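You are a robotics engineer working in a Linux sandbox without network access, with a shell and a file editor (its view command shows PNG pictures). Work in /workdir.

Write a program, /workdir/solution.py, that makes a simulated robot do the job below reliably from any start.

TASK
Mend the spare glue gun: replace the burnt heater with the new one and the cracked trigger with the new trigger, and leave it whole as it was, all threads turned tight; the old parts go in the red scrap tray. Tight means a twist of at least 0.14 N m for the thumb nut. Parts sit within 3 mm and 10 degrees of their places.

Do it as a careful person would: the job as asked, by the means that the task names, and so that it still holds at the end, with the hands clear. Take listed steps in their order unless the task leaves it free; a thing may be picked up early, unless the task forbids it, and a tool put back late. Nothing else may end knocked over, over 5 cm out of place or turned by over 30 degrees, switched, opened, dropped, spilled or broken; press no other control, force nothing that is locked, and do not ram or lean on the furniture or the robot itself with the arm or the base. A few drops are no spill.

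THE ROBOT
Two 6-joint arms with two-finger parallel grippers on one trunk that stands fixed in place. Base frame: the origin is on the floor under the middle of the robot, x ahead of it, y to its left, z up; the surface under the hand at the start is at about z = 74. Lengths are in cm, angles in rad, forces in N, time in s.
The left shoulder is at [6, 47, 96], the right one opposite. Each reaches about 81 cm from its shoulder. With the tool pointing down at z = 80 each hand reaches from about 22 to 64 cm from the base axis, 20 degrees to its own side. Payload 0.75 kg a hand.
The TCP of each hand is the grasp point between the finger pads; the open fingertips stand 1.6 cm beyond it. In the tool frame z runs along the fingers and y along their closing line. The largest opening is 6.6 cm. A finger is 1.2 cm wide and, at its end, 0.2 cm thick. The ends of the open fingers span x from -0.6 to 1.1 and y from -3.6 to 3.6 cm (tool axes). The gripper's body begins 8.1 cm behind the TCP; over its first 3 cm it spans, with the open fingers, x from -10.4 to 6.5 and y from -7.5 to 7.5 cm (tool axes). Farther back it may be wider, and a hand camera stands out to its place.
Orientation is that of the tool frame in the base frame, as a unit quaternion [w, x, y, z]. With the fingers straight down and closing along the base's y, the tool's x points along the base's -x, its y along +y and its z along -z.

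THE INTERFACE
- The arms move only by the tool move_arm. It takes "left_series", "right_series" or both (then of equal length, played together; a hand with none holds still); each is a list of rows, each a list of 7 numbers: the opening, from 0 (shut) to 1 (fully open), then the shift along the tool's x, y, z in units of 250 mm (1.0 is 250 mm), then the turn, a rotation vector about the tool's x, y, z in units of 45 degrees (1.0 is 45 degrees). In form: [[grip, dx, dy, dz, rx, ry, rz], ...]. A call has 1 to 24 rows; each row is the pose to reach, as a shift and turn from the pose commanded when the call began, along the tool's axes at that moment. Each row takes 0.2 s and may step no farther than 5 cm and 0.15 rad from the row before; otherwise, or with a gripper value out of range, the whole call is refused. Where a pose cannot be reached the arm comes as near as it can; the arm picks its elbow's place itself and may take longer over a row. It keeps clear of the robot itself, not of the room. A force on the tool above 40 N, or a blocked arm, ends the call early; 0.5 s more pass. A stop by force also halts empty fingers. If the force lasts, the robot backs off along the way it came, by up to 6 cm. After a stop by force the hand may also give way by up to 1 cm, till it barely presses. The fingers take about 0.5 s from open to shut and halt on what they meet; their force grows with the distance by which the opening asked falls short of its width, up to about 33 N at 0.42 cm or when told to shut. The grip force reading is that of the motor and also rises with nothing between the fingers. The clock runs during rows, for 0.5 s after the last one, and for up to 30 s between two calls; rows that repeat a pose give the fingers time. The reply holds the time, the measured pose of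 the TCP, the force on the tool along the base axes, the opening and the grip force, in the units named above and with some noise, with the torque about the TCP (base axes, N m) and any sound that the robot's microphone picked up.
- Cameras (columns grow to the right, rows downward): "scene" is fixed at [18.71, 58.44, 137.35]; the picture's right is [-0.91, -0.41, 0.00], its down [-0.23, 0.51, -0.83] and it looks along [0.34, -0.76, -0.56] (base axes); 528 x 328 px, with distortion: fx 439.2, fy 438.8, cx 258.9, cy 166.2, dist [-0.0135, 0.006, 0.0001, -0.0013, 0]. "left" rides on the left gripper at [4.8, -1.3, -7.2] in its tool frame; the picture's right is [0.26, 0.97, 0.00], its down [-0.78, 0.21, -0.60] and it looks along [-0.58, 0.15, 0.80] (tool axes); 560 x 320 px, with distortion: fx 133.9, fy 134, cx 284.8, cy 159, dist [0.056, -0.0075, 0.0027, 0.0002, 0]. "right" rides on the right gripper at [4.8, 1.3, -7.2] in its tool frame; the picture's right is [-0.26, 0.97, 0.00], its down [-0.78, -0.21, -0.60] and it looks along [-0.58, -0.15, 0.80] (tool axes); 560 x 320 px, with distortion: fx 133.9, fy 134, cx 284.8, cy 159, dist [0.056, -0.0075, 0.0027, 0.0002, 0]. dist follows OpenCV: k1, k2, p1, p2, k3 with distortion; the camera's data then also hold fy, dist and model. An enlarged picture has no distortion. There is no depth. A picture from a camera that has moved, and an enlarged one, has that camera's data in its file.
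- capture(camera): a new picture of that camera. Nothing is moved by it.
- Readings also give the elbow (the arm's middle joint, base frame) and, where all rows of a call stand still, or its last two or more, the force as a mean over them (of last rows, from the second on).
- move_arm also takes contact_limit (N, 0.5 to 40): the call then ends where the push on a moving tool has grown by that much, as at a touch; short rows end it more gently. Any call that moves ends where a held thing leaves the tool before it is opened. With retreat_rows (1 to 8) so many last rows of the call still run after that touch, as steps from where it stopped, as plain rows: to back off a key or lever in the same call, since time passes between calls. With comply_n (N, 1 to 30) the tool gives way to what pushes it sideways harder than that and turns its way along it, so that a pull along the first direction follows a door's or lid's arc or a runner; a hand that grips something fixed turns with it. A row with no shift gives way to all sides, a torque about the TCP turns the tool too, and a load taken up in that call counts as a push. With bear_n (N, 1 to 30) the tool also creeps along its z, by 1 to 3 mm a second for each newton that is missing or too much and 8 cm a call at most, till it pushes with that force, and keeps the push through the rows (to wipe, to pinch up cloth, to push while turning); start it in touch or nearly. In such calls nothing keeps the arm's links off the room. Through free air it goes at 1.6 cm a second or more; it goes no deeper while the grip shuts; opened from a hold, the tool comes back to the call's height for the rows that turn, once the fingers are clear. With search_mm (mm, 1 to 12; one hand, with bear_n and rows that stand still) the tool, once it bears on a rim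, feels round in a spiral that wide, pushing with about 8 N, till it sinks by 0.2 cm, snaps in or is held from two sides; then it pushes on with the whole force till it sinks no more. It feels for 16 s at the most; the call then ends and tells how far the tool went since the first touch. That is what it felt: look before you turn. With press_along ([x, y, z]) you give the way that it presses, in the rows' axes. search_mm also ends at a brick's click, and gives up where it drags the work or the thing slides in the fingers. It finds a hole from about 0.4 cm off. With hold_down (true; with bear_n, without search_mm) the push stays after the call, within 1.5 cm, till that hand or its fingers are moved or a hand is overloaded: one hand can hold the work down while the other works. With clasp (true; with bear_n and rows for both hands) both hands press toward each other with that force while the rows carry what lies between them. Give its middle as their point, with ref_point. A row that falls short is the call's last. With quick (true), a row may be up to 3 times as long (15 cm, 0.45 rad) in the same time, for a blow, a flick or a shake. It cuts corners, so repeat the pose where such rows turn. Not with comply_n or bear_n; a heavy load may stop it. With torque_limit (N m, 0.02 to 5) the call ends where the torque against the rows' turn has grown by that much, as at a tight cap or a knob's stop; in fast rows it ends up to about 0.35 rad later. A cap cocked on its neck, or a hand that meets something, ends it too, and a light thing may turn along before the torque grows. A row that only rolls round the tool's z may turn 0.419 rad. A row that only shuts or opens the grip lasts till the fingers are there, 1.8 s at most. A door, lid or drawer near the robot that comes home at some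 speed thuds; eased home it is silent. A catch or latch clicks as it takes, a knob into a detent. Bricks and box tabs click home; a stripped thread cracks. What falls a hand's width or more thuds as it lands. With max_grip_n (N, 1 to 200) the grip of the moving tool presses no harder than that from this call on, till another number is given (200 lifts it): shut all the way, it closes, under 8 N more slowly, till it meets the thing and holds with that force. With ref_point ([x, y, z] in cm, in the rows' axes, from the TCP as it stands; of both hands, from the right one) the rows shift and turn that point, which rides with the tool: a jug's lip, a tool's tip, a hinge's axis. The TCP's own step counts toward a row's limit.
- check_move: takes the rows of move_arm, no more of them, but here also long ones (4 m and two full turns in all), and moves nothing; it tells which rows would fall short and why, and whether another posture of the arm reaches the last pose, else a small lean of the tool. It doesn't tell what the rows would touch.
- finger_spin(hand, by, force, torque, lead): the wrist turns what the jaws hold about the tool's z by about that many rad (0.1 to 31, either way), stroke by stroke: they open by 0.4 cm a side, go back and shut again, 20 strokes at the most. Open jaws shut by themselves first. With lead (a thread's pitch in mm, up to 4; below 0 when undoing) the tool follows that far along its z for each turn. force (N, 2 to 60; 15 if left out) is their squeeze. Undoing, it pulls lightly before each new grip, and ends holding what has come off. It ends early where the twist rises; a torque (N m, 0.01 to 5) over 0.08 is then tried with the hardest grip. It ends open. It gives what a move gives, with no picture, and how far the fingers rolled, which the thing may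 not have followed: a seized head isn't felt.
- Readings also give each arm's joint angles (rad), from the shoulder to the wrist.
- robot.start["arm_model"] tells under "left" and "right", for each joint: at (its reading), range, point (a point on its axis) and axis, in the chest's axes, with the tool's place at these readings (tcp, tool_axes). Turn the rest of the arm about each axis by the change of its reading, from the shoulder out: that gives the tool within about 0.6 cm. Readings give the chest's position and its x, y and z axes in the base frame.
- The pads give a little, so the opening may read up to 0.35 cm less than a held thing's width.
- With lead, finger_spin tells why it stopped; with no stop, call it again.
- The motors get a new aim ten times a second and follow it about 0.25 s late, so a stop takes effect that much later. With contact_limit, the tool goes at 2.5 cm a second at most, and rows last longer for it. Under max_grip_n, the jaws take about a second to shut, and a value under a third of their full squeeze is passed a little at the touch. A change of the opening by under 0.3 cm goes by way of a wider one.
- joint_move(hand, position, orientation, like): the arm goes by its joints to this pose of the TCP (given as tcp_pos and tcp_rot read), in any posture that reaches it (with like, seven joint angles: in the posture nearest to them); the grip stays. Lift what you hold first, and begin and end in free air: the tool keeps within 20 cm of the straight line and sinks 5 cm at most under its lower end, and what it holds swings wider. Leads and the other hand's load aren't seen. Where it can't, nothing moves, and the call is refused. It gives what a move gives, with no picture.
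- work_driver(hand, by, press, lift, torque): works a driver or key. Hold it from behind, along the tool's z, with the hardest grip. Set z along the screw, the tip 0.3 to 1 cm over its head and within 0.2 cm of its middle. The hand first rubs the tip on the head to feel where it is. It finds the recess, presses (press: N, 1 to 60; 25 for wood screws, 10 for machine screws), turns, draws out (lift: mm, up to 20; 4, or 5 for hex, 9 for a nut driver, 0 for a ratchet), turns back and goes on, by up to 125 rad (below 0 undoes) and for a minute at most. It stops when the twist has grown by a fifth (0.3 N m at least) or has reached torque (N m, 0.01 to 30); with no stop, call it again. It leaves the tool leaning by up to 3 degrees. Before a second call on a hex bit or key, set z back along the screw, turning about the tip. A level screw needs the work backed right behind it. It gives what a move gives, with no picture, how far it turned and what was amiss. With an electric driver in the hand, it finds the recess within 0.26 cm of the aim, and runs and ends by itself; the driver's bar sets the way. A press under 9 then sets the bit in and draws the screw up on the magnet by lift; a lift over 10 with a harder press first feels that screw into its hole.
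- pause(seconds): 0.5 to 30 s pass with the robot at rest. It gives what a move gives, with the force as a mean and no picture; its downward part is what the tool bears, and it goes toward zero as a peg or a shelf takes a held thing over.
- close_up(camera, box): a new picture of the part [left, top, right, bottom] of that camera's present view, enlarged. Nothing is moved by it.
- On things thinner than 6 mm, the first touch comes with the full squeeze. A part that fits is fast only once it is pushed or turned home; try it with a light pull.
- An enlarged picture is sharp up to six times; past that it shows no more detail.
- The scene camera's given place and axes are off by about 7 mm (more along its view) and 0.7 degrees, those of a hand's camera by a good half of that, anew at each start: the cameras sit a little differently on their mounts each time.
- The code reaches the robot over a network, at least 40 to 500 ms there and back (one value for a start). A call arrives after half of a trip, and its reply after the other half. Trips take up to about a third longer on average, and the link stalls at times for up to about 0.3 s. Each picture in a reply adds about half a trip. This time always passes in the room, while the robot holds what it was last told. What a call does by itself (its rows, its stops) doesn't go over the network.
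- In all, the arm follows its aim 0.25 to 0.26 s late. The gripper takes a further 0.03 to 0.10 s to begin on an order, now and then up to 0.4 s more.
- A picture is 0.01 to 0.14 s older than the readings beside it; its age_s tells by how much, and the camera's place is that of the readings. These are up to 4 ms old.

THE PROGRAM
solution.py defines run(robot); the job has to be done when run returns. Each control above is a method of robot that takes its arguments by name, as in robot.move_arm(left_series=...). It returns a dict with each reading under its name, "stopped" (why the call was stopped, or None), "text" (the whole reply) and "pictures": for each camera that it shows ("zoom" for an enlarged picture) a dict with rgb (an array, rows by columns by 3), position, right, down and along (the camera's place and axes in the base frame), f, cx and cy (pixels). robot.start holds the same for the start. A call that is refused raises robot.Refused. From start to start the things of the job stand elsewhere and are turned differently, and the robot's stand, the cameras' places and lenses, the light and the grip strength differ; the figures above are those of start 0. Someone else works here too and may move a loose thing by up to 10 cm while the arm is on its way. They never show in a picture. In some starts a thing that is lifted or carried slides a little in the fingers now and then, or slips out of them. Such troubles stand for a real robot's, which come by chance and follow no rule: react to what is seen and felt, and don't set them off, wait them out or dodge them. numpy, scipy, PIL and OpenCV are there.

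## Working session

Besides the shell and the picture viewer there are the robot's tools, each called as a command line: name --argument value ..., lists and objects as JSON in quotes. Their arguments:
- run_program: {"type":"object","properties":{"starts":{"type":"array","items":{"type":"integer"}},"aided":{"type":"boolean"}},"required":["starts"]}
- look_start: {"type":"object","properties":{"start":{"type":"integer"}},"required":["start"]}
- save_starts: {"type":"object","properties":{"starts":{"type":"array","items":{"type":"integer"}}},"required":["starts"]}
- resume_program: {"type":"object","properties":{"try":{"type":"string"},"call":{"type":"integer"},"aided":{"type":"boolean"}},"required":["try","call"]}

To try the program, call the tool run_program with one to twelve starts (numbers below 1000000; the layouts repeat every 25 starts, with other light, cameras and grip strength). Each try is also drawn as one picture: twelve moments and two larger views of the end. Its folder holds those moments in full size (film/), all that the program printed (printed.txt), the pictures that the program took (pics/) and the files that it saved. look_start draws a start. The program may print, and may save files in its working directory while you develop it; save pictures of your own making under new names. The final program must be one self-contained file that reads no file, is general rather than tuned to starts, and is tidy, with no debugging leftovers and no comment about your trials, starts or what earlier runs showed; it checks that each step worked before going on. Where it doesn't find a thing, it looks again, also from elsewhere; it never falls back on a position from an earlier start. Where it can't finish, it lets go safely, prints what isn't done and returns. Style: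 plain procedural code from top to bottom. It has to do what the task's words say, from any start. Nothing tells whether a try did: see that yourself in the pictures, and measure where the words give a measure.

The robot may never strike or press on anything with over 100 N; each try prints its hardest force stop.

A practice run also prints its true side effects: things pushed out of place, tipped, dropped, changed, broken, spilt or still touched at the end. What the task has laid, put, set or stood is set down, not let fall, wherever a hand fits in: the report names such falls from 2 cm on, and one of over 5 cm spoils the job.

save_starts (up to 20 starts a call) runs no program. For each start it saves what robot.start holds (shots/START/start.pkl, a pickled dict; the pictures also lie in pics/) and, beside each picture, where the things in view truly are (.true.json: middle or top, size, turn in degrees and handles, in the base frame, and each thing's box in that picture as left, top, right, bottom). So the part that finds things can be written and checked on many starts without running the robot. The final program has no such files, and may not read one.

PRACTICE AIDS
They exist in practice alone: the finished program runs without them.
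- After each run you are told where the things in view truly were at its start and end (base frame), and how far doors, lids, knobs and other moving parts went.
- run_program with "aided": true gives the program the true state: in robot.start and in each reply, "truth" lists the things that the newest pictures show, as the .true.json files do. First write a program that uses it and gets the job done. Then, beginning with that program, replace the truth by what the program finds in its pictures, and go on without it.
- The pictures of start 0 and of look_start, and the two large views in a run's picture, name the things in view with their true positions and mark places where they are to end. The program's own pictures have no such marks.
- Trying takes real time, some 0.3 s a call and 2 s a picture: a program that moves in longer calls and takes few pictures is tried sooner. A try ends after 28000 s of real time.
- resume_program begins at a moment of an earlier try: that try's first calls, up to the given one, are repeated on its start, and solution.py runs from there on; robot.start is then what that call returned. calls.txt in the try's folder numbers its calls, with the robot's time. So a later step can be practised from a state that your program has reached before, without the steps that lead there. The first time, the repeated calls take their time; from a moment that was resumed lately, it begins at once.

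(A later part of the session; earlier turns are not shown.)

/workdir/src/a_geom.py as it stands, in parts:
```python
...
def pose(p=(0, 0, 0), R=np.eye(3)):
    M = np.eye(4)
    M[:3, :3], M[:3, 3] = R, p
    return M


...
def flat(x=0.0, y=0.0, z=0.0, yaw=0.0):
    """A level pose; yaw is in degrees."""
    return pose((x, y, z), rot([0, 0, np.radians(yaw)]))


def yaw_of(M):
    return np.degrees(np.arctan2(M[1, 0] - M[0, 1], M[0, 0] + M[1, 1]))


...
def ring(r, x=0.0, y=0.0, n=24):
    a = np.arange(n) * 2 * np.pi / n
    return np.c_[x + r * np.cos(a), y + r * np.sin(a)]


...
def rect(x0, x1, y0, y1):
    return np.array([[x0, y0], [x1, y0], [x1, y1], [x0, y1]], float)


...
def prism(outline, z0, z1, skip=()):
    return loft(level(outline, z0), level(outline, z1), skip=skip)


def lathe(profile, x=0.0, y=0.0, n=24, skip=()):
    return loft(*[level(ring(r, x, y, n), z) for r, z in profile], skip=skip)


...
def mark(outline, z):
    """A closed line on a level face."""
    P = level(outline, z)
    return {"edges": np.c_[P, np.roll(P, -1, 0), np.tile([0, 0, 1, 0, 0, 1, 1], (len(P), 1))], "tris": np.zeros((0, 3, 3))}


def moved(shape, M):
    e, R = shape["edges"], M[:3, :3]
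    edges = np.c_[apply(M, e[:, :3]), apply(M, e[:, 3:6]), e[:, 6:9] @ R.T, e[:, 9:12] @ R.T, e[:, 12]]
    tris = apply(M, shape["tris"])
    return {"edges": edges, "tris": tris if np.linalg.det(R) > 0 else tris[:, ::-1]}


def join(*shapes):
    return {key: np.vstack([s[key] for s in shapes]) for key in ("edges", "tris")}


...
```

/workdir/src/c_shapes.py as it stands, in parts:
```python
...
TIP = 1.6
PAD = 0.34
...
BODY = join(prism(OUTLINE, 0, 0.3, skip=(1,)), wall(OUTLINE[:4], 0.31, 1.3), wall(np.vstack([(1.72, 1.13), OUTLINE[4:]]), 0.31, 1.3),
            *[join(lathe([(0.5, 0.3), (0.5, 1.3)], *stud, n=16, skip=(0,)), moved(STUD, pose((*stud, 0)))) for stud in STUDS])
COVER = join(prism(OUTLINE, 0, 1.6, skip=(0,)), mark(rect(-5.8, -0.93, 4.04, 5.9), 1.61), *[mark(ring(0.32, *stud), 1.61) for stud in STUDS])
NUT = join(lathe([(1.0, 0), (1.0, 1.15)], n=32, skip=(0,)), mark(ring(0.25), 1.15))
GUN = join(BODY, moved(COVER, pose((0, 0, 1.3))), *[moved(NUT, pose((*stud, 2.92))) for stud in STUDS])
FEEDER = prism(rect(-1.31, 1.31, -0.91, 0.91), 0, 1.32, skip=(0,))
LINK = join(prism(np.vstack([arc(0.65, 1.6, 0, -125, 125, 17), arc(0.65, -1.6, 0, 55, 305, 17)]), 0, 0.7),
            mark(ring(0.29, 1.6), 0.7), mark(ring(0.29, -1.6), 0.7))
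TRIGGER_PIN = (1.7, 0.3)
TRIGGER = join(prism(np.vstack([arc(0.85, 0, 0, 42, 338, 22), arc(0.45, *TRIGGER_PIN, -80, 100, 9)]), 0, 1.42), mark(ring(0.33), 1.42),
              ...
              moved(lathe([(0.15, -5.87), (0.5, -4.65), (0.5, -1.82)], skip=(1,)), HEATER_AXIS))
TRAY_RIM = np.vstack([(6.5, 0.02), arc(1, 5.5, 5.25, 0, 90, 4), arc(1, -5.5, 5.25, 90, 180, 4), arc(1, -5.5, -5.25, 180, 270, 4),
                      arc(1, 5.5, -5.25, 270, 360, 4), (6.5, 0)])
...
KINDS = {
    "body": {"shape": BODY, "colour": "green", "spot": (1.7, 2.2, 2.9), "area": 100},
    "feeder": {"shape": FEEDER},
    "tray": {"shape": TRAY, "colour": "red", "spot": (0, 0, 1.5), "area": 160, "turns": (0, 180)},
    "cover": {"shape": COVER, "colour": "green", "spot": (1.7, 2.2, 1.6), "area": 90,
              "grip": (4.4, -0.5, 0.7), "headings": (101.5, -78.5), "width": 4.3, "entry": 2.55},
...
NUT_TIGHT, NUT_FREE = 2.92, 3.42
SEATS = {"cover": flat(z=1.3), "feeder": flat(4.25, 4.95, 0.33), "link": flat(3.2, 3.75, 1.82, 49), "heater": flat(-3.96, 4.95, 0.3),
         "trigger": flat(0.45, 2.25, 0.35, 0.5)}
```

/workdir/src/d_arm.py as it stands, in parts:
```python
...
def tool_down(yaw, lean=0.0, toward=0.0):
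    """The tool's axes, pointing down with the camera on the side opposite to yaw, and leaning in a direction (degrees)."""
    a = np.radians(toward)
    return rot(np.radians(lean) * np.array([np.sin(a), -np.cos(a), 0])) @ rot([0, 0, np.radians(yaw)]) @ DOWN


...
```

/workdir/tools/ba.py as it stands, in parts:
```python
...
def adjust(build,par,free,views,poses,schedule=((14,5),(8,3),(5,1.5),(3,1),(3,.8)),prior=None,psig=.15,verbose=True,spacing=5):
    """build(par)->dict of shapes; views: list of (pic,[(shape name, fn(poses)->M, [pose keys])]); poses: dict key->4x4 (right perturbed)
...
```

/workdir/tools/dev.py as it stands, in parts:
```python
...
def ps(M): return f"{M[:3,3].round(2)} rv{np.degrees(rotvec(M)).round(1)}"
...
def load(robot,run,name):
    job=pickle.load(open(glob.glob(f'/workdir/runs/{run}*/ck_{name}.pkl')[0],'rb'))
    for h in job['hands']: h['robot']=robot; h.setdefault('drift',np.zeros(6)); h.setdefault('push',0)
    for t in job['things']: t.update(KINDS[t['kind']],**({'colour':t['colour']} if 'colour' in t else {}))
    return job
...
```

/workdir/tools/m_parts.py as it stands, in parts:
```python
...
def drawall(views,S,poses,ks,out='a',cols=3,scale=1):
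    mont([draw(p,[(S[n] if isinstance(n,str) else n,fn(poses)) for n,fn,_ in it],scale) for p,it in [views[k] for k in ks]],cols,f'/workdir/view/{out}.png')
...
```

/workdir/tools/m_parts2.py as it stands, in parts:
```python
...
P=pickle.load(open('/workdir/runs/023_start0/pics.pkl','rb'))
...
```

View /workdir/view/a.png

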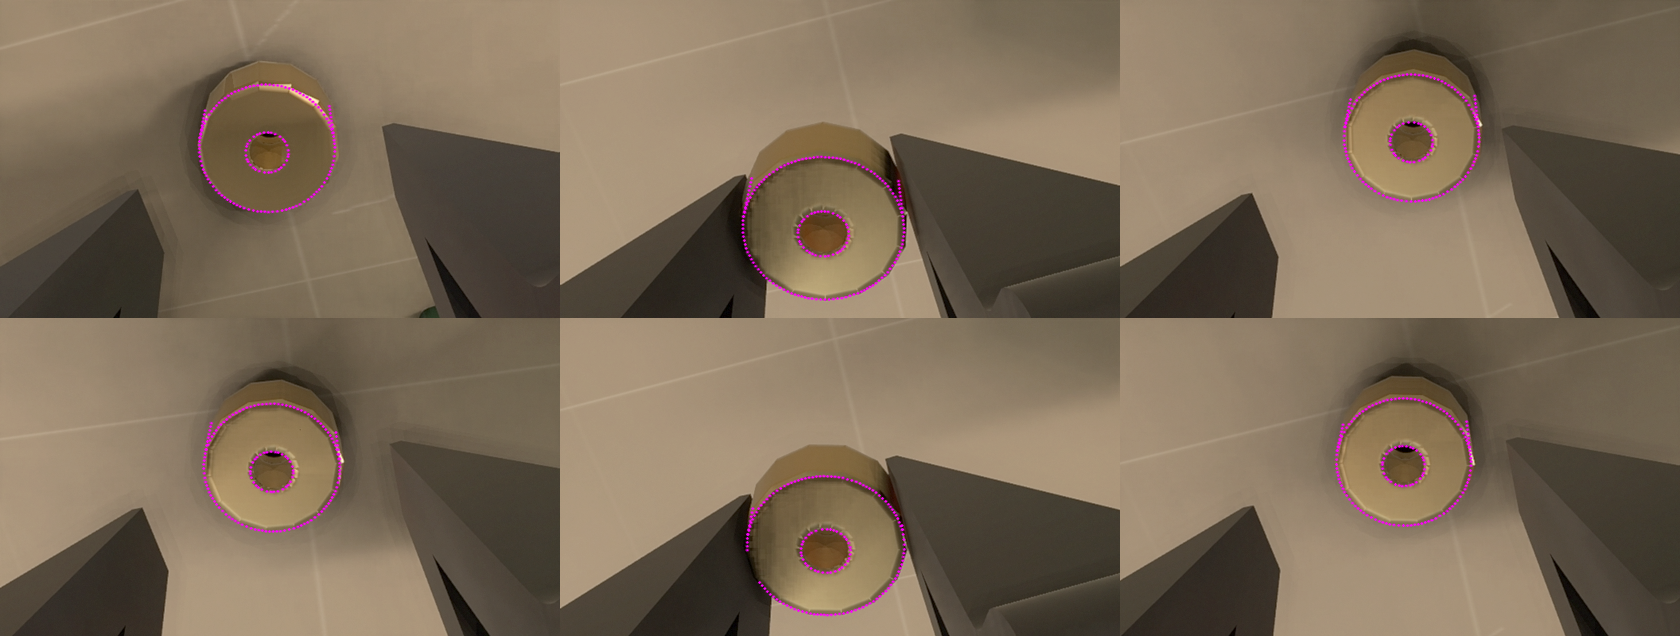

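```bash
cd /workdir && cat > /tmp/n.py <<'E'
exec(open("/workdir/tools/m_parts2.py").read().rsplit("if __name__",1)[0])
for N,R0 in ((14,1.0),(32,.985)):
  def nut(q):
    R,h,Rb,zb=q['n']; r0,r1=q['hole']
    return join(lathe([(Rb,zb),(R,h)],n=N),mark(ring(r0),h),*[mark(ring(r1,n=N),h+.04)]*(N==14))
  par=dict(n=[R0,1.16,R0,.04],hole=[.31,.92])
  build=lambda q:dict(n=nut(q))
  views=[];poses={};prior={}
  for k in range(32,44):
    p=P[k]; held=p['opening']<2.5
    g=p['tool']@pose((PAD,0,TIP+.35),DOWN); 
    g=flat(*g[:2,3],g[2,3] if held else 75.0)
    M,s=fit([p],NUT,g,(.5,.5,.03,.2,.2,1),.8,0)
    M,s=max([fit([p],nut(par),M@flat(yaw=a),(.5,.5,.3 if held else .03,.2,.2,10)) for a in (0,9,17)],key=lambda t:t[1])
    poses[k]=M; prior[k]=(flat(*M[:2,3],g[2,3],yaw_of(M)),[1,1,.2 if held else .03,.01,.01,.1])
    views.append((p,[('n',(lambda Q,k=k,p=p:inv(p['pose'])@Q[k]),[k]),({'edges':np.zeros((0,13)),'tris':p['fingers']},lambda Q:np.eye(4),None)]))
  par,poses=adjust(build,par,list(par),views,poses,prior=prior,schedule=((5,1.5),(3,1),(3,1)),psig=.03)
  for k in poses:
    L,s=fit([P[k]],nut(par),prior[k][0]@pose((.05,.03,.1)),(.5,.5,.5,3,3,10),reach=14)
    print(k,ps(inv(prior[k][0])@poses[k]),'loose',ps(inv(prior[k][0])@L),round(s,2))
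  if N==14: drawall(views,build(par),poses,range(6),'a',3,1)
E
python3 /tmp/n.py
```

```text
reach 5 n 2856 vote 0.82 rms 0.73
reach 3 n 2817 vote 0.74 rms 0.58
reach 3 n 2817 vote 0.74 rms 0.59
  n=[0.996, 1.046, 1.018, 0.138], #sd 0.022
  hole=[0.286, 0.928], #sd 0.002
32 [ 0.04 -0.03  0.05] rv[-0.1 -0.4 -1. ] loose [0.01 0.01 0.22] rv[-0.  -1.9  2.5] 0.54
33 [ 0.04 -0.02  0.19] rv[-0.2 -0.8 -0.1] loose [ 0.05 -0.02  0.19] rv[-0.1 -1.2 -0.3] 0.73
34 [-0.05  0.01 -0.01] rv[-0.5  0.7 -0.6] loose [-0.06  0.01 -0.02] rv[-0.9  1.2 -0.4] 0.76
35 [-0.06  0.01 -0.01] rv[-0.6  0.4  0.2] loose [-0.07  0.   -0.01] rv[-1.1  1.   0.3] 0.72
36 [ 0.01 -0.    0.04] rv[ 0.1  0.  -0.3] loose [0.01 0.   0.03] rv[ 0.1 -0.  -0.5] 0.74
37 [-0.04  0.02  0.  ] rv[-0.3  0.6  0.5] loose [-0.05  0.02  0.  ] rv[-0.4  0.9  0.2] 0.77
38 [-0.05  0.02 -0.02] rv[-0.4  0.6 -0.2] loose [-0.07  0.01 -0.03] rv[-0.8  1.3 -0. ] 0.7
39 [0.02 0.01 0.08] rv[ 0.6 -0.5 -0.4] loose [0.02 0.02 0.07] rv[ 1.  -0.8 -0.5] 0.75
40 [-0.05  0.01 -0.01] rv[-0.4  0.4 -0. ] loose [-0.06  0.01 -0.01] rv[-0.8  1.   0.2] 0.73
41 [-0.06  0.    0.01] rv[-0.5  0.5  0.6] loose [-0.06 -0.    0.02] rv[-1.   1.1  0.6] 0.73
42 [ 0.02  0.01 -0.15] rv[ 0.7 -0.4 -0.5] loose [ 0.02  0.02 -0.17] rv[ 1.1 -0.6 -0.6] 0.73
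43 [-0.06  0.   -0.03] rv[-0.6  0.4  0.8] loose [-0.08 -0.   -0.04] rv[-1.1  1.   0.8] 0.76
reach 5 n 1873 vote 0.82 rms 0.75
reach 3 n 1856 vote 0.73 rms 0.62
reach 3 n 1854 vote 0.73 rms 0.62
  n=[0.98, 1.057, 1.004, 0.137], #sd 0.022
  hole=[0.289, 0.92], #sd 0.030
32 [ 0.04 -0.02  0.  ] rv[-0.6  0.2  0.9] loose [ 0.03 -0.03  0.02] rv[-1.5  0.4  3.2] 0.66
33 [ 0.06 -0.03  0.21] rv[-0.1 -0.4 -0.7] loose [ 0.01 -0.    0.01] rv[-0.6 -1.8  0.7] 0.62
34 [-0.02  0.    0.  ] rv[-0.1  0.  -0.6] loose [-0.02 -0.   -0.01] rv[-0.3  0.   0. ] 0.7
35 [-0.03 -0.01 -0.01] rv[-0. -0.  3.] loose [-0.1   0.01 -0.26] rv[-0.9 -0.6  2.1] 0.7
36 [ 0.03 -0.02  0.08] rv[-0.   0.2  0.3] loose [ 0.03 -0.02  0.08] rv[-0.1  0.3  0.9] 0.77
37 [-0.01  0.01  0.01] rv[ 0.1  0.1 -0.1] loose [-0.01  0.01  0.03] rv[ 0.3 -0.1  0.3] 0.69
38 [-0.02 -0.01 -0.  ] rv[-0.1  0.1  1.9] loose [-0.09  0.01 -0.26] rv[-1.1 -0.3 -0.2] 0.68
39 [ 0.03 -0.01  0.11] rv[ 0.3 -0.1 -0.4] loose [ 0.03 -0.    0.1 ] rv[ 0.6 -0.2  0.4] 0.75
40 [-0.02  0.   -0.  ] rv[-0.  -0.   1.4] loose [-0.03  0.01 -0.02] rv[-0.1  0.1  1.6] 0.65
41 [-0.02  0.01 -0.  ] rv[ 0.   0.  -0.4] loose [-0.08  0.03 -0.22] rv[-0.9 -0.4  1.1] 0.71
42 [ 0.02  0.01 -0.11] rv[ 0.6 -0.1 -0.7] loose [ 0.01  0.02 -0.12] rv[ 1.1 -0.1 -0.3] 0.8
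43 [-0.01  0.01 -0.01] rv[-0.   0.  -0.2] loose [-0.02  0.01 -0.03] rv[-0.1  0.1  0.4] 0.7
```

View /workdir/view/a.png

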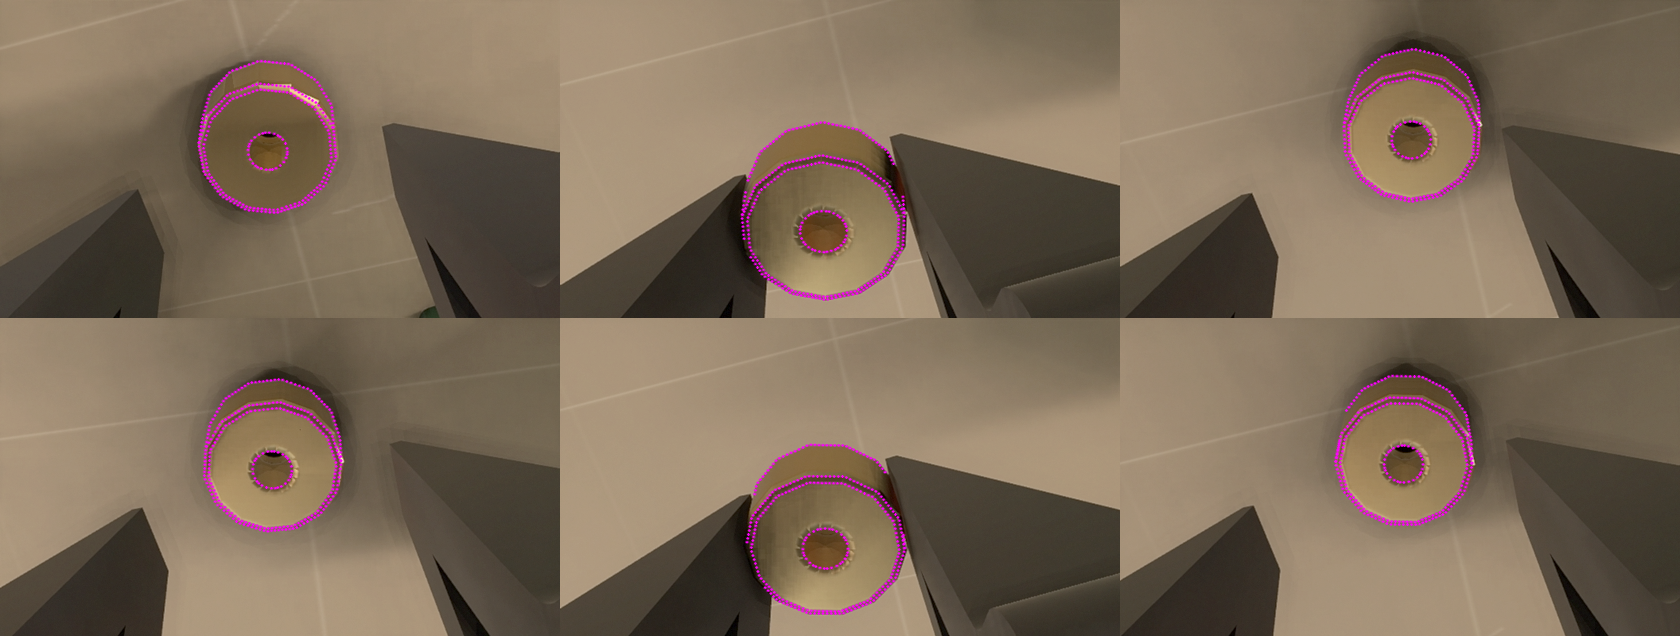

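```bash
cd /workdir && python3 - <<'E'
s=open('/tmp/n.py').read()
s=s.replace("((14,1.0),(32,.985))","((14,1.0),)")
s=s.replace("R,h,Rb,zb=q['n']; r0,r1=q['hole']","R,c=q['n']; r0,z0,r1=q['hole']")
s=s.replace("lathe([(Rb,zb),(R,h)],n=N),mark(ring(r0),h),*[mark(ring(r1,n=N),h+.04)]*(N==14)","lathe([(R,c),(R,1.2-c)],n=N),mark(ring(r0),z0),mark(ring(r1,n=N),1.2)")
s=s.replace("n=[R0,1.16,R0,.04],hole=[.31,.92]","n=[1.0,.1],hole=[.28,1.15,.92]")
open('/tmp/n.py','w').write(s)
E
python3 /tmp/n.py
```

```text
reach 5 n 2754 vote 0.79 rms 0.81
reach 3 n 2800 vote 0.70 rms 0.62
reach 3 n 2791 vote 0.71 rms 0.61
  n=[0.983, 0.15], #sd 0.003
  hole=[0.283, 1.17, 0.917], #sd 0.005
32 [0.01 0.02 0.06] rv[-0.1 -1.1 -2.7] loose [-0.1   0.02  0.32] rv[ 0.2 -1.9 -3.7] 0.62
33 [ 0.12 -0.04  0.13] rv[0.6 0.3 0.3] loose [ 0.11 -0.01  0.1 ] rv[ 1.9 -0.3 -0.2] 0.62
34 [-0.02 -0.   -0.02] rv[-0.1  1.  -0. ] loose [-0.04 -0.   -0.04] rv[-0.2  1.4  0.1] 0.76
35 [-0.03  0.01 -0.02] rv[0.2 0.8 0.5] loose [-0.04  0.02 -0.05] rv[0.3 1.2 0.5] 0.75
36 [ 0.1  -0.02 -0.01] rv[0.5 1.1 0. ] loose [ 0.18 -0.07  0.26] rv[-0.8  2.8  0.7] 0.62
37 [-0.01  0.01 -0.01] rv[0.4 0.8 0.1] loose [-0.03  0.   -0.01] rv[0.  1.4 0.4] 0.75
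38 [-0.02 -0.   -0.03] rv[-0.3  0.8  0.1] loose [-0.04  0.   -0.05] rv[-0.3  1.2  0.1] 0.74
39 [ 0.11 -0.04  0.04] rv[ 0.7  0.8 -0.3] loose [ 0.17 -0.1   0.3 ] rv[ 1.   1.8 -0.3] 0.59
40 [-0.02  0.   -0.02] rv[0.  0.8 0.6] loose [-0.03  0.01 -0.04] rv[-0.   1.3  0.7] 0.76
41 [-0.03  0.01 -0.01] rv[0.1 0.9 0.2] loose [-0.04  0.01 -0.03] rv[0.3 1.3 0.2] 0.75
42 [ 0.1  -0.06 -0.23] rv[ 1.4  0.2 -0.7] loose [ 0.12 -0.03 -0.25] rv[-1.9 -3.2  0.1] 0.52
43 [-0.02  0.   -0.03] rv[0.  0.9 1. ] loose [-0.04  0.   -0.06] rv[-0.2  1.6  1.2] 0.75
```

```bash
cd /workdir && python3 - <<'E'
s=open('src/c_shapes.py').read()
s=s.replace('''NUT = join(lathe([(1.0, 0), (1.0, 1.15)], n=32, skip=(0,)), mark(ring(0.25), 1.15))''','''NUT = join(lathe([(0.99, 0.12), (0.985, 1.06)], n=32), mark(ring(0.912, n=32), 1.1), mark(ring(0.288), 1.07))''')
s=s.replace('''FEEDER = prism(rect(-1.31, 1.31, -0.91, 0.91), 0, 1.32, skip=(0,))''','''FEEDER = prism(rect(-1.345, 1.345, -0.9, 0.9), 0, 1.32, skip=(0,))''')
a=s.index('TRIGGER_PIN ='); b=s.index('TRAY_RIM =')
s=s[:a]+'''TRIGGER_PIN = (1.72, 0.29)
TRIGGER = join(prism(np.vstack([arc(0.86, 0, 0, 42, 338, 22), arc(0.45, *TRIGGER_PIN, -80, 100, 9)]), 0, 1.32), mark(ring(0.334), 1.32),
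               prism([(0.795, -0.79), (-0.8, -0.8), (-1.29, -5.06), (-0.88, -5.43), (-0.02, -5.13)], 0, 1.23),
               lathe([(0.21, 1.32), (0.21, 1.77), (0.14, 2.0)], *TRIGGER_PIN, n=12, skip=(0, 1)))
HEATER_AXIS = pose((0, 0, 1.01), rot([0, np.pi / 2, 0]))
HEATER = join(prism(rect(-1.88, 1.88, -0.972, 0.972), 0.04, 1.98), moved(lathe([(0.7, 1.88), (0.7, 3.555)], skip=(0,)), HEATER_AXIS),
              moved(lathe([(0.155, -5.83), (0.5, -4.6), (0.5, -1.88)], skip=(1, 2)), HEATER_AXIS))
'''+s[b:]
s=s.replace('flat(4.25, 4.95, 0.33)','flat(4.2, 4.95, 0.33)').replace('flat(-3.96, 4.95, 0.3)','flat(-4.01, 4.96, 0.3)').replace('flat(0.45, 2.25, 0.35, 0.5)','flat(0.44, 2.25, 0.35)')
open('src/c_shapes.py','w').write(s)
E
cat > /tmp/t.py <<'E'
exec(open('/workdir/tools/dev.py').read())
P=pickle.load(open('/workdir/runs/023_start0/pics.pkl','rb'))
G0=flat(43.6,-1.15,74.97,-90.4)
for k,kind in [(6,'heater'),(18,'heater'),(22,'heater'),(27,'heater'),(10,'trigger'),(3,'trigger'),(22,'trigger'),(27,'trigger'),(10,'feeder'),(22,'feeder'),(3,'link'),(27,'link')]:
    p=P[k]; G,s=fit([p],BODY,G0,IN_PLACE,.4,1,others=[(HEATER,G0@SEATS['heater']),(FEEDER,G0@SEATS['feeder'])])
    sh=KINDS[kind]['shape']; o=[(BODY,G)]
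    a,sa=fit([p],sh,G@SEATS[kind],IN_SEAT,others=o); b,sb=fit([p],sh,G@SEATS[kind],(0.15, 0.15, 0.015, 2, 0.5, 3),others=o); c,sc=fit([p],sh,a,ANYHOW,others=o,reach=16)
    print(k,kind,ps(inv(G)@a),round(sa,2),'|',ps(inv(G)@b),round(sb,2),'|',ps(inv(G)@c),round(sc,2))
for k,kind,g in [(14,'heater',flat(51.6,-33.85,74.95,-22)),(19,'trigger',flat(32.6,-4.6,75,168))]+[(k,'nut',None) for k in (32,34,35,37,38,40,41,43)]:
    p=P[k]; sh=KINDS[kind]['shape']
    if g is None: g=flat(*(p['tool']@pose((PAD,0,TIP)))[:2,3],75)
    a,sa=fit([p],sh,g,LYING,.8,6); c,sc=fit([p],sh,a,ANYHOW,reach=16); print(k,kind,ps(a),round(sa,2),'|',ps(inv(a)@c),round(sc,2))
for k in (15,16,17,33,36,39,42):
    p=P[k]; sh=HEATER if k<20 else NUT
    g=p['tool']@inv(pose((-.1,0,1.17) if k<20 else (0,0,.35),tool_down(0))@pose((-PAD,0,-TIP))) if k>20 else flat(*(p['tool']@pose((PAD,0,TIP)))[:2,3],0,-90.5)@pose((0,0,(p['tool']@pose((PAD,0,TIP)))[2,3]-1.4))
    a,sa=fit([p],sh,g,(.5,.5,.3,.3,.3,3),.8,4); c,sc=fit([p],sh,a,ANYHOW,reach=16); print(k,ps(inv(g)@a),round(sa,2),'|',ps(inv(a)@c),round(sc,2))
E
python3 /tmp/t.py
```

```text
6 heater [-4.01  4.94  0.3 ] rv[ 0.  -0.   0.1] 0.81 | [-4.    4.95  0.3 ] rv[ 0.9 -0.1  0.1] 0.82 | [-3.99  4.96  0.25] rv[ 1.9 -0.5  0.2] 0.83
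18 heater [-4.    4.97  0.3 ] rv[-0.  -0.  -0.3] 0.78 | [-4.    4.95  0.31] rv[-1.1 -0.  -0.3] 0.79 | [-3.99  4.94  0.44] rv[-1.8 -0.9 -0.4] 0.83
22 heater [-4.02  4.97  0.3 ] rv[-0.1  0.1 -0.1] 0.76 | [-4.02  4.93  0.3 ] rv[-1.7  0.2 -0.1] 0.83 | [-4.03  4.93  0.29] rv[-1.9  0.4 -0.1] 0.84
27 heater [-4.03  4.99  0.31] rv[-0.1  0.1 -0.1] 0.85 | [-4.04  4.98  0.31] rv[-0.5  0.3  0. ] 0.87 | [-4.05  4.96  0.35] rv[-0.6  1.4  0.5] 0.9
10 trigger [0.43 2.22 0.35] rv[0.  0.  2.6] 0.6 | [0.43 2.25 0.35] rv[1.7 0.2 2.6] 0.63 | [0.42 2.26 0.54] rv[2.2 1.8 2.7] 0.69
3 trigger [0.46 2.24 0.35] rv[ 0.1 -0.   0.8] 0.61 | [0.46 2.29 0.35] rv[2.5 0.  1.2] 0.68 | [0.45 2.34 0.16] rv[3.6 3.1 2. ] 0.68
22 trigger [0.45 2.24 0.35] rv[ 0.  0. -1.] 0.76 | [0.45 2.26 0.35] rv[ 1.1 -0.  -1.1] 0.77 | [0.45 2.28 0.48] rv[ 2.5 -0.  -1. ] 0.8
27 trigger [0.45 2.25 0.35] rv[ 0.   0.1 -1.8] 0.73 | [0.44 2.29 0.35] rv[ 1.9  0.2 -1.5] 0.77 | [0.43 2.3  0.4 ] rv[ 3.1  0.3 -1.4] 0.79
10 feeder [4.16 4.94 0.33] rv[0.  0.  0.1] 0.87 | [4.16 4.95 0.33] rv[0.2 0.1 0.1] 0.87 | [4.17 4.98 0.26] rv[ 1.   0.1 -0.1] 0.93
22 feeder [4.15 4.93 0.33] rv[ 0.  -0.  -0.2] 0.87 | [4.15 4.94 0.33] rv[ 0.2 -0.  -0.2] 0.87 | [4.2  4.96 0.29] rv[ 1.  -1.8 -0.4] 0.92
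3 link [3.22 3.74 1.82] rv[-0.   0.  49.9] 0.72 | [3.22 3.73 1.82] rv[-0.4  0.1 49.9] 0.73 | [3.19 3.7  1.85] rv[-2.   1.6 49.9] 0.77
27 link [3.22 3.7  1.82] rv[-0.   0.  51.5] 0.74 | [3.22 3.7  1.82] rv[-0.2  0.2 51.5] 0.74 | [3.18 3.66 1.86] rv[-1.8  2.1 51.4] 0.8
14 heater [ 51.57 -33.83  74.97] rv[  0.3  -0.1 -22. ] 0.87 | [ 0.    0.01 -0.01] rv[ 0.6 -0.   0. ] 0.88
19 trigger [32.59 -4.63 75.07] rv[ -0.1  -0.1 168.3] 0.75 | [-0.    0.    0.04] rv[0.  0.3 0.1] 0.82
32 nut [ 32.87 -10.25  75.07] rv[-0.1 -0.  -4.9] 0.51 | [-0.04  0.01  0.13] rv[-0.3 -0.3 -0.1] 0.51
34 nut [35.14  0.08 74.99] rv[-0.2  0.2 -5.3] 0.69 | [-0.01 -0.02  0.  ] rv[-1.3  0.7 -0.7] 0.71
35 nut [35.15  0.05 75.01] rv[-0.1  0.1  5.3] 0.63 | [-0.01 -0.02 -0.  ] rv[-1.3  0.8 -0.4] 0.66
37 nut [35.08  0.05 75.01] rv[-0.2  0.1 -5.8] 0.67 | [-0.01 -0.02  0.  ] rv[-1.2  0.7 -1. ] 0.71
38 nut [35.08  0.05 74.99] rv[-0.1  0.1  6.2] 0.63 | [-0.01 -0.02  0.  ] rv[-1.3  1.  -1. ] 0.65
40 nut [35.15 -0.08 74.99] rv[-0.1  0.1  6.1] 0.65 | [-0.01 -0.02 -0.  ] rv[-1.1  0.9 -2.8] 0.67
41 nut [35.1  -0.11 75.02] rv[-0.1  0.2  7. ] 0.65 | [-0.01 -0.02  0.01] rv[-1.3  1.  -0.4] 0.68
43 nut [34.96 -0.01 74.97] rv[-0.2  0.1 -5.4] 0.66 | [-0.01 -0.02 -0.01] rv[-1.2  0.7 -1.2] 0.69
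15 [ 0.09  0.   -0.04] rv[-0.1  0.   0.6] 0.71 | [-0.   -0.09  0.05] rv[-4.7 -0.2 -0.1] 0.85
16 [0.07 0.03 0.04] rv[-0.   0.2 -0.3] 0.79 | [-0.03  0.   -0.01] rv[ 0.1  1.6 -0.1] 0.84
17 [0.08 0.03 0.04] rv[-0.   0.2 -0.6] 0.79 | [-0.03 -0.   -0.  ] rv[-0.   1.5 -0. ] 0.82
33 [ 0.13 -0.05  0.18] rv[-0.1  0.1 -0.2] 0.65 | [-0.01 -0.01 -0.  ] rv[-0.4  0.4 -0.3] 0.66
36 [ 0.18 -0.04  0.03] rv[-0.1 -0.1 -0.8] 0.66 | [ 0.   -0.01 -0.01] rv[-0.3 -0.1 -1.4] 0.69
39 [-0.05 -0.04  0.07] rv[-0.2  0.1 -0.4] 0.65 | [ 0.   -0.02 -0.01] rv[-1.2  0.4  0.6] 0.66
42 [ 0.2  -0.04 -0.16] rv[-0.2 -0.1 -0.8] 0.67 | [ 0.   -0.01 -0.01] rv[-0.7 -0.  -1.2] 0.67
```

```bash
cd /workdir && ls runs runs/018_start0* ; cat tools/sol_020.py | head -20; ls runs/018*/ | head -30; cat runs/018_start0/solution.py 2>/dev/null | head -40; cat runs/015_start0/printed.txt | cut -c1-200 | head -70
```

```text
runs:
003_start0
004_start0
005_start0
006_start0
007_start0
008_start0
009_start0
010_start0
011_start0
011_start1
011_start5
012_start0
013_start1
013_start11
013_start2
013_start3
013_start5
013_start7
014_start1
014_start3
015_start0
015_start1
016_start0
017_start0
018_start1
018_start11
018_start12
018_start13
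018_start14
018_start20
018_start21
018_start23
018_start4
018_start5
018_start8
018_start9
019_start0
020_start0
021_start0
022_start0
023_start0
exec(open('/workdir/tools/dev.py').read())
def run(robot):
    robot=Proxy(robot,153)
    old=restore(robot,'015_start0','parked0'); L,R=old['H']['left'],old['H']['right']
    for h in (L,R): h.update(lead=LEAD.copy(),way=np.zeros(6),resting=False,holds=None)
    job={'hands':[L,R],'things':[],'overviews':{},'floor':old['gun'][2,3],'squeeze':15}
    gun=job['gun']=new_thing(job,'gun','body'); gun['pose']=flat(*old['gun'][:3,3],yaw_of(old['gun'])); gun['lost']=False
    cover=new_thing(job,'cover','cover',gun); link=new_thing(job,'link','link',gun); feeder=new_thing(job,'feeder','feeder',gun)
    oh=new_thing(job,'burnt heater','heater',gun,colour='dark',spot=(-.5,0,1.6),area=13); ot=new_thing(job,'cracked trigger','trigger',gun,colour=None)
    tray=new_thing(job,'tray','tray'); nh=new_thing(job,'new heater','heater'); nt=new_thing(job,'new trigger','trigger')
    nuts=[new_thing(job,'nut','nut') for k in (0,1)]
    try:
        for t in (tray,nh,nt,*nuts): find(job,t)
        save(robot,'found',job)
        park(job,cover);  save(robot,'cover',job)
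        park(job,link);  save(robot,'link',job)
        scrap(job,oh,tray);  save(robot,'oh',job)
        scrap(job,ot,tray);  save(robot,'ot',job)
        bring(job,nh,lambda:seats_for(job,nh,SEATS['heater'])); print(truth_of(robot,['new h','body'])); save(robot,'nh',job)
        bring(job,nt,lambda:seats_for(job,nt,SEATS['trigger'])); print(truth_of(robot,['new t','body'])); save(robot,'nt',job)
runs/018_start1/:
calls.txt
film
film.png
pics
pics.pkl
printed.txt
solution.py
state.pkl
times.txt

runs/018_start11/:
calls.txt
film
film.png
pics
pics.pkl
printed.txt
solution.py
state.pkl
times.txt

runs/018_start12/:
calls.txt
film
film.png
pics
pics.pkl
printed.txt
solution.py
   view [42.96 -0.7  75.29] rv[  0.    1.5 -91.6] 0.91
   view [43.14 -0.74 75.3 ] rv[  0.    0.9 -91.5] 0.85
   view [43.12 -0.87 75.29] rv[ -0.2   1.7 -92. ] 0.89
   view [43.07 -0.77 75.22] rv[  0.    2.1 -91.8] 0.89
   view [43.06 -0.59 75.31] rv[  0.1   1.7 -91.6] 0.89
   view [43.13 -0.83 75.29] rv[ -0.1   1.6 -91.9] 0.9
   trued [43.64 -1.14 74.94] rv[ -0.   -0.  -90.7] 0.02203012099899402 [ 0.    0.51 -0.33 -1.34  0.03 -0.75] [ 4.87  1.43 -7.9 ] rv[-25.9 -33.7 100.9]
## checkpoint trued at call 14, t=19.6
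   gun [43.68 -1.18 74.92] rv[ -0.1   0.3 -90.7] 0.93 nut [ 5.45  -4.448  2.923] 0.84
0 300 [-0.08  0.11  2.  ] [0.04 0.01 0.02] [-0.03 -0.03 -0.08] 1.89 16 31.4
   gun [43.74 -1.24 74.94] rv[ -0.2   0.3 -90.5] 0.88 nut [ 5.454 -4.457  2.981] 0.81
1 600 [-0.1  -0.22 -0.36] [-0.05 -0.03 -0.09] [-0.09  0.19  0.12] 1.79 18 40.2
   gun [43.71 -1.08 74.94] rv[ -0.3   0.4 -90.4] 0.87 nut [ 5.459 -4.454  3.048] 0.8
2 900 [ 0.21 -0.12  0.37] [-0.05 -0.08 -0.11] [-0.13  0.04 -0.09] 1.92 20 50.3
   gun [43.76 -1.1  74.94] rv[ -0.3   0.4 -90.6] 0.85 nut [ 5.454 -4.457  3.122] 0.83
3 1200 [ 0.07  0.18 -0.11] [ 0.07  0.18 -0.11] [ 0.06  0.08 -0.14] 1.82 15 58.2
   gun [43.68 -1.13 74.92] rv[ -0.3   0.4 -90.4] 0.87 nut [ 5.45  -4.458  3.191] 0.83
4 1500 [ 0.08  0.06 -0.26] [-0.06  0.04 -0.01] [-0.01 -0.02  0.08] 1.93 17 68.6
   gun [43.7  -1.16 74.93] rv[ -0.4   0.5 -90.1] 0.9 nut [ 5.456 -4.464  3.256] 0.83
5 1800 [-0.05 -0.12 -0.09] [-0.05 -0.12 -0.09] [-0.17 -0.01  0.07] 1.81 14 76.8
   gun [43.72 -1.17 74.91] rv[ -0.3   0.5 -90.3] 0.88 nut [ 5.452 -4.462  3.326] 0.83
6 2100 [0.02 0.07 0.05] [0.02 0.07 0.05] [-0.07 -0.03  0.16] 1.93 13 84.5
   gun [43.71 -1.23 74.91] rv[ -0.4   0.5 -90.2] 0.9 nut [ 5.457 -4.459  3.382] 0.81
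7 2400 [0.04 0.04 0.14] [0.04 0.04 0.14] [-0.08  0.06  0.22] 1.91 13 92.6
## checkpoint off1 at call 47, t=94.6
## checkpoint parked1 at call 54, t=103.9
   gun [43.66 -1.16 74.94] rv[ -0.1   0.3 -89.9] 0.84 nut [0.773 6.146 2.902] 0.76
0 120 [ 0.02 -0.1   1.46] [-0.05  0.07  0.16] [-0.01 -0.08  0.16] 1.79 25 115.9
   gun [43.67 -1.18 74.96] rv[ -0.1   0.5 -90.2] 0.83 nut [0.761 6.153 2.924] 0.7
1 240 [-0.04  0.16  0.32] [-0.02  0.01 -0.19] [-0.07  0.03 -0.06] 1.91 26 128.9
   gun [43.62 -1.23 74.95] rv[ -0.1   0.5 -90.5] 0.84 nut [0.736 6.164 2.95 ] 0.69
2 360 [0.26 0.11 0.04] [ 0.05 -0.03 -0.15] [-0.09  0.24 -0.12] 1.83 33 141.4
   gun [43.56 -1.19 74.94] rv[ -0.1   0.3 -90.5] 0.86 nut [0.746 6.163 3.009] 0.64
3 480 [ 0.34 -0.03  0.16] [-0.01 -0.04 -0.  ] [0.13 0.07 0.11] 1.91 25 152.9
   gun [43.65 -1.16 74.95] rv[ -0.1   0.4 -90. ] 0.85 nut [0.76  6.157 3.031] 0.75
4 600 [-0.06 -0.3   0.47] [ 0.03 -0.    0.18] [-0.15 -0.03 -0.1 ] 1.82 33 165.0
   gun [43.54 -1.24 74.94] rv[ -0.1   0.4 -90.3] 0.85 nut [0.747 6.16  3.048] 0.68
5 720 [0.23 0.36 0.01] [ 0.1   0.08 -0.14] [-0.05  0.08  0.1 ] 1.9 31 176.2
   gun [43.58 -1.25 74.93] rv[ -0.1   0.4 -90.5] 0.84 nut [0.74  6.164 3.061] 0.75
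6 840 [0.11 0.11 0.23] [-0.03  0.06 -0.  ] [-0.03 -0.   -0.06] 1.81 32 187.6
   gun [43.58 -1.2  74.91] rv[ -0.1   0.3 -90.4] 0.85 nut [0.782 6.143 3.094] 0.71
7 960 [ 0.01 -0.03  0.02] [ 0.01 -0.03  0.02] [-0.06  0.09  0.03] 1.93 22 197.6
   gun [43.61 -1.22 74.92] rv[ -0.1   0.3 -90.3] 0.85 nut [0.777 6.146 3.127] 0.71
8 1080 [ 0.11 -0.07 -0.02] [ 0.11 -0.07 -0.02] [ 0.04  0.12 -0.03] 1.84 28 207.4
   gun [43.66 -1.16 74.93] rv[ -0.1   0.3 -89.7] 0.84 nut [0.774 6.146 3.151] 0.7
9 1200 [ 0.01 -0.14  0.01] [ 0.01 -0.14  0.01] [-0.04  0.05 -0.04] 1.9 25 217.4
   gun [43.68 -1.16 74.95] rv[ -0.1   0.4 -89.8] 0.85 nut [0.771 6.148 3.183] 0.65
10 1320 [ 0.07  0.08 -0.18] [ 0.07  0.08 -0.18] [-0.13 -0.17 -0.31] 1.8 28 227.3
   gun [43.55 -1.21 74.94] rv[ -0.    0.4 -90.4] 0.84 nut [0.742 6.165 3.196] 0.67
11 1440 [ 0.12  0.3  -0.37] [-0.04 -0.06 -0.  ] [-0.    0.02 -0.06] 1.92 23 238.6
   gun [43.54 -1.21 74.93] rv[ -0.    0.3 -90.3] 0.87 nut [0.765 6.153 3.246] 0.68
12 1560 [ 0.08 -0.03 -0.  ] [ 0.08 -0.03 -0.  ] [-0.03 -0.03 -0.26] 1.83 26 248.6
   gun [43.55 -1.24 74.93] rv[ -0.    0.3 -90.5] 0.87 nut [0.738 6.166 3.247] 0.73
13 1680 [ 0.13  0.12 -0.28] [ 0.05  0.07 -0.13] [ 0.08 -0.26 -0.35] 1.83 30 262.1
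   gun [43.56 -1.23 74.92] rv[ -0.1   0.3 -90.6] 0.89 nut [0.738 6.163 3.282] 0.65
14 1800 [-0.37 -0.05 -0.44] [ 0.03 -0.19 -0.08] [ 0.07  0.29 -0.08] 1.9 29 275.5
   gun [43.67 -1.14 74.92] rv[ -0.1   0.2 -90.4] 0.87 nut [0.739 6.163 3.309] 0.71
15 1920 [ 0.12 -0.13 -0.06] [ 0.12 -0.13 -0.06] [-0.07  0.29 -0.38] 1.84 24 285.5
   gun [43.66 -1.09 74.91] rv[ -0.    0.2 -90. ] 0.88 nut [0.742 6.162 3.32 ] 0.74
16 2040 [ 0.44 -0.1  -0.28] [-0.04  0.02  0.1 ] [-0.03 -0.02 -0.19] 1.82 32 297.8
   gun [43.65 -1.2  74.93] rv[ -0.    0.2 -89.9] 0.88 nut [0.736 6.164 3.344] 0.7
17 2160 [ 0.21  0.19 -0.24] [-0.01 -0.07  0.03] [ 0.05 -0.09 -0.49] 1.85 30 311.1
   gun [43.57 -1.08 74.94] rv[ -0.    0.2 -90.1] 0.9 nut [0.749 6.162 3.404] 0.61
18 2280 [ 0.05 -0.17 -0.78] [-0.06 -0.02 -0.12] [ 0.12 -0.14 -0.3 ] 1.89 28 324.6
   gun [43.58 -1.12 74.91] rv[ -0.    0.3 -89.9] 0.9 nut [0.754 6.157 3.42 ] 0.58
19 2400 [-0.13  0.   -0.42] [-0.02  0.07 -0.14] [-0.09 -0.09 -0.15] 1.83 22 335.8
## checkpoint off0 at call 145, t=338.0
## checkpoint parked0 at call 153, t=348.6
## checkpoint atcover at call 159, t=356.0
cover 4.21ls: cannot access 'runs/018_start0*': No such file or directory
```

```bash
cd /workdir && cat runs/018_start1/solution.py | head -40; cat runs/018_start1/printed.txt | cut -c1-200 | head -20; cat runs/018_start1/times.txt | head -24
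```

```text
exec(open('/workdir/tools/dev.py').read())
def run(robot):
    robot=Proxy(robot)
    L,R=new_hand(robot,'left'),new_hand(robot,'right')
    truth={}
    def keep(): 
        for t in (robot.last or robot.start).get('truth',[]):
            if 'centre' in t: truth[t['name']]=t
    keep()
    try:
        travel(L,pose((36,42,100),tool_down(0)))
        for k,pt in enumerate([(42,-4),(38,-26),(54,-24),(54,-2),(30,-8),(44,-40)]):
            pt=np.array([*pt,76.]); way=bearing(R,pt); d=distance(R,pt)
            travel(R,pose(pt+heading(way)*min(1.8,54-d)+(0,0,17),tool_down(way,np.clip(1.5*(d-52),0,20),way)))
            if not k: print(find_mount(R))
            close_view(R,pt+level(ring(14,n=8),0))['tag']='survey'; keep()
        for n in ('new heater','new trigger'):
            pt=np.array(truth[n]['centre']); way=bearing(R,pt); d=distance(R,pt)
            for turn in (-35,35):
                travel(R,pose(pt+heading(way)*min(2,57-d)+(0,0,9),tool_down(way+turn,np.clip(2*(d-55),0,20),way)))
                close_view(R,pt+level(ring(7,n=8),0))['tag']=n
    finally: dump(truth)
True
1 move_arm sim 2.9 real 2.9 at 2603 open 6.6
2 move_arm sim 2.4 real 2.1 at 2605 open 6.6
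3 close_up sim 0.0 real 2.1 at 2607 open None
4 close_up sim 0.0 real 1.3 at 2608 open None
5 move_arm sim 2.6 real 2.1 at 2611 open 6.6
6 close_up sim 0.0 real 1.1 at 2612 open None
7 move_arm sim 1.9 real 1.4 at 2613 open 6.6
8 close_up sim 0.0 real 1.1 at 2614 open None
9 move_arm sim 2.1 real 1.5 at 2616 open 6.6
10 close_up sim 0.0 real 1.6 at 2617 open None
11 move_arm sim 1.9 real 1.5 at 2619 open 6.6
12 close_up sim 0.0 real 1.2 at 2620 open None
13 move_arm sim 3.8 real 3.1 at 2623 open 6.6
14 close_up sim 0.0 real 1.5 at 2625 open None
15 move_arm sim 2.3 real 2.0 at 2627 open 6.6
16 close_up sim 0.0 real 1.2 at 2628 open None
17 move_arm sim 2.0 real 1.7 at 2630 open 6.6
18 close_up sim 0.0 real 1.2 at 2631 open None
19 move_arm sim 2.5 real 2.2 at 2633 open 6.6
20 close_up sim 0.0 real 1.7 at 2635 open None
21 move_arm sim 3.2 real 2.5 at 2637 open 6.6
22 close_up sim 0.0 real 1.3 at 2639 open None
```

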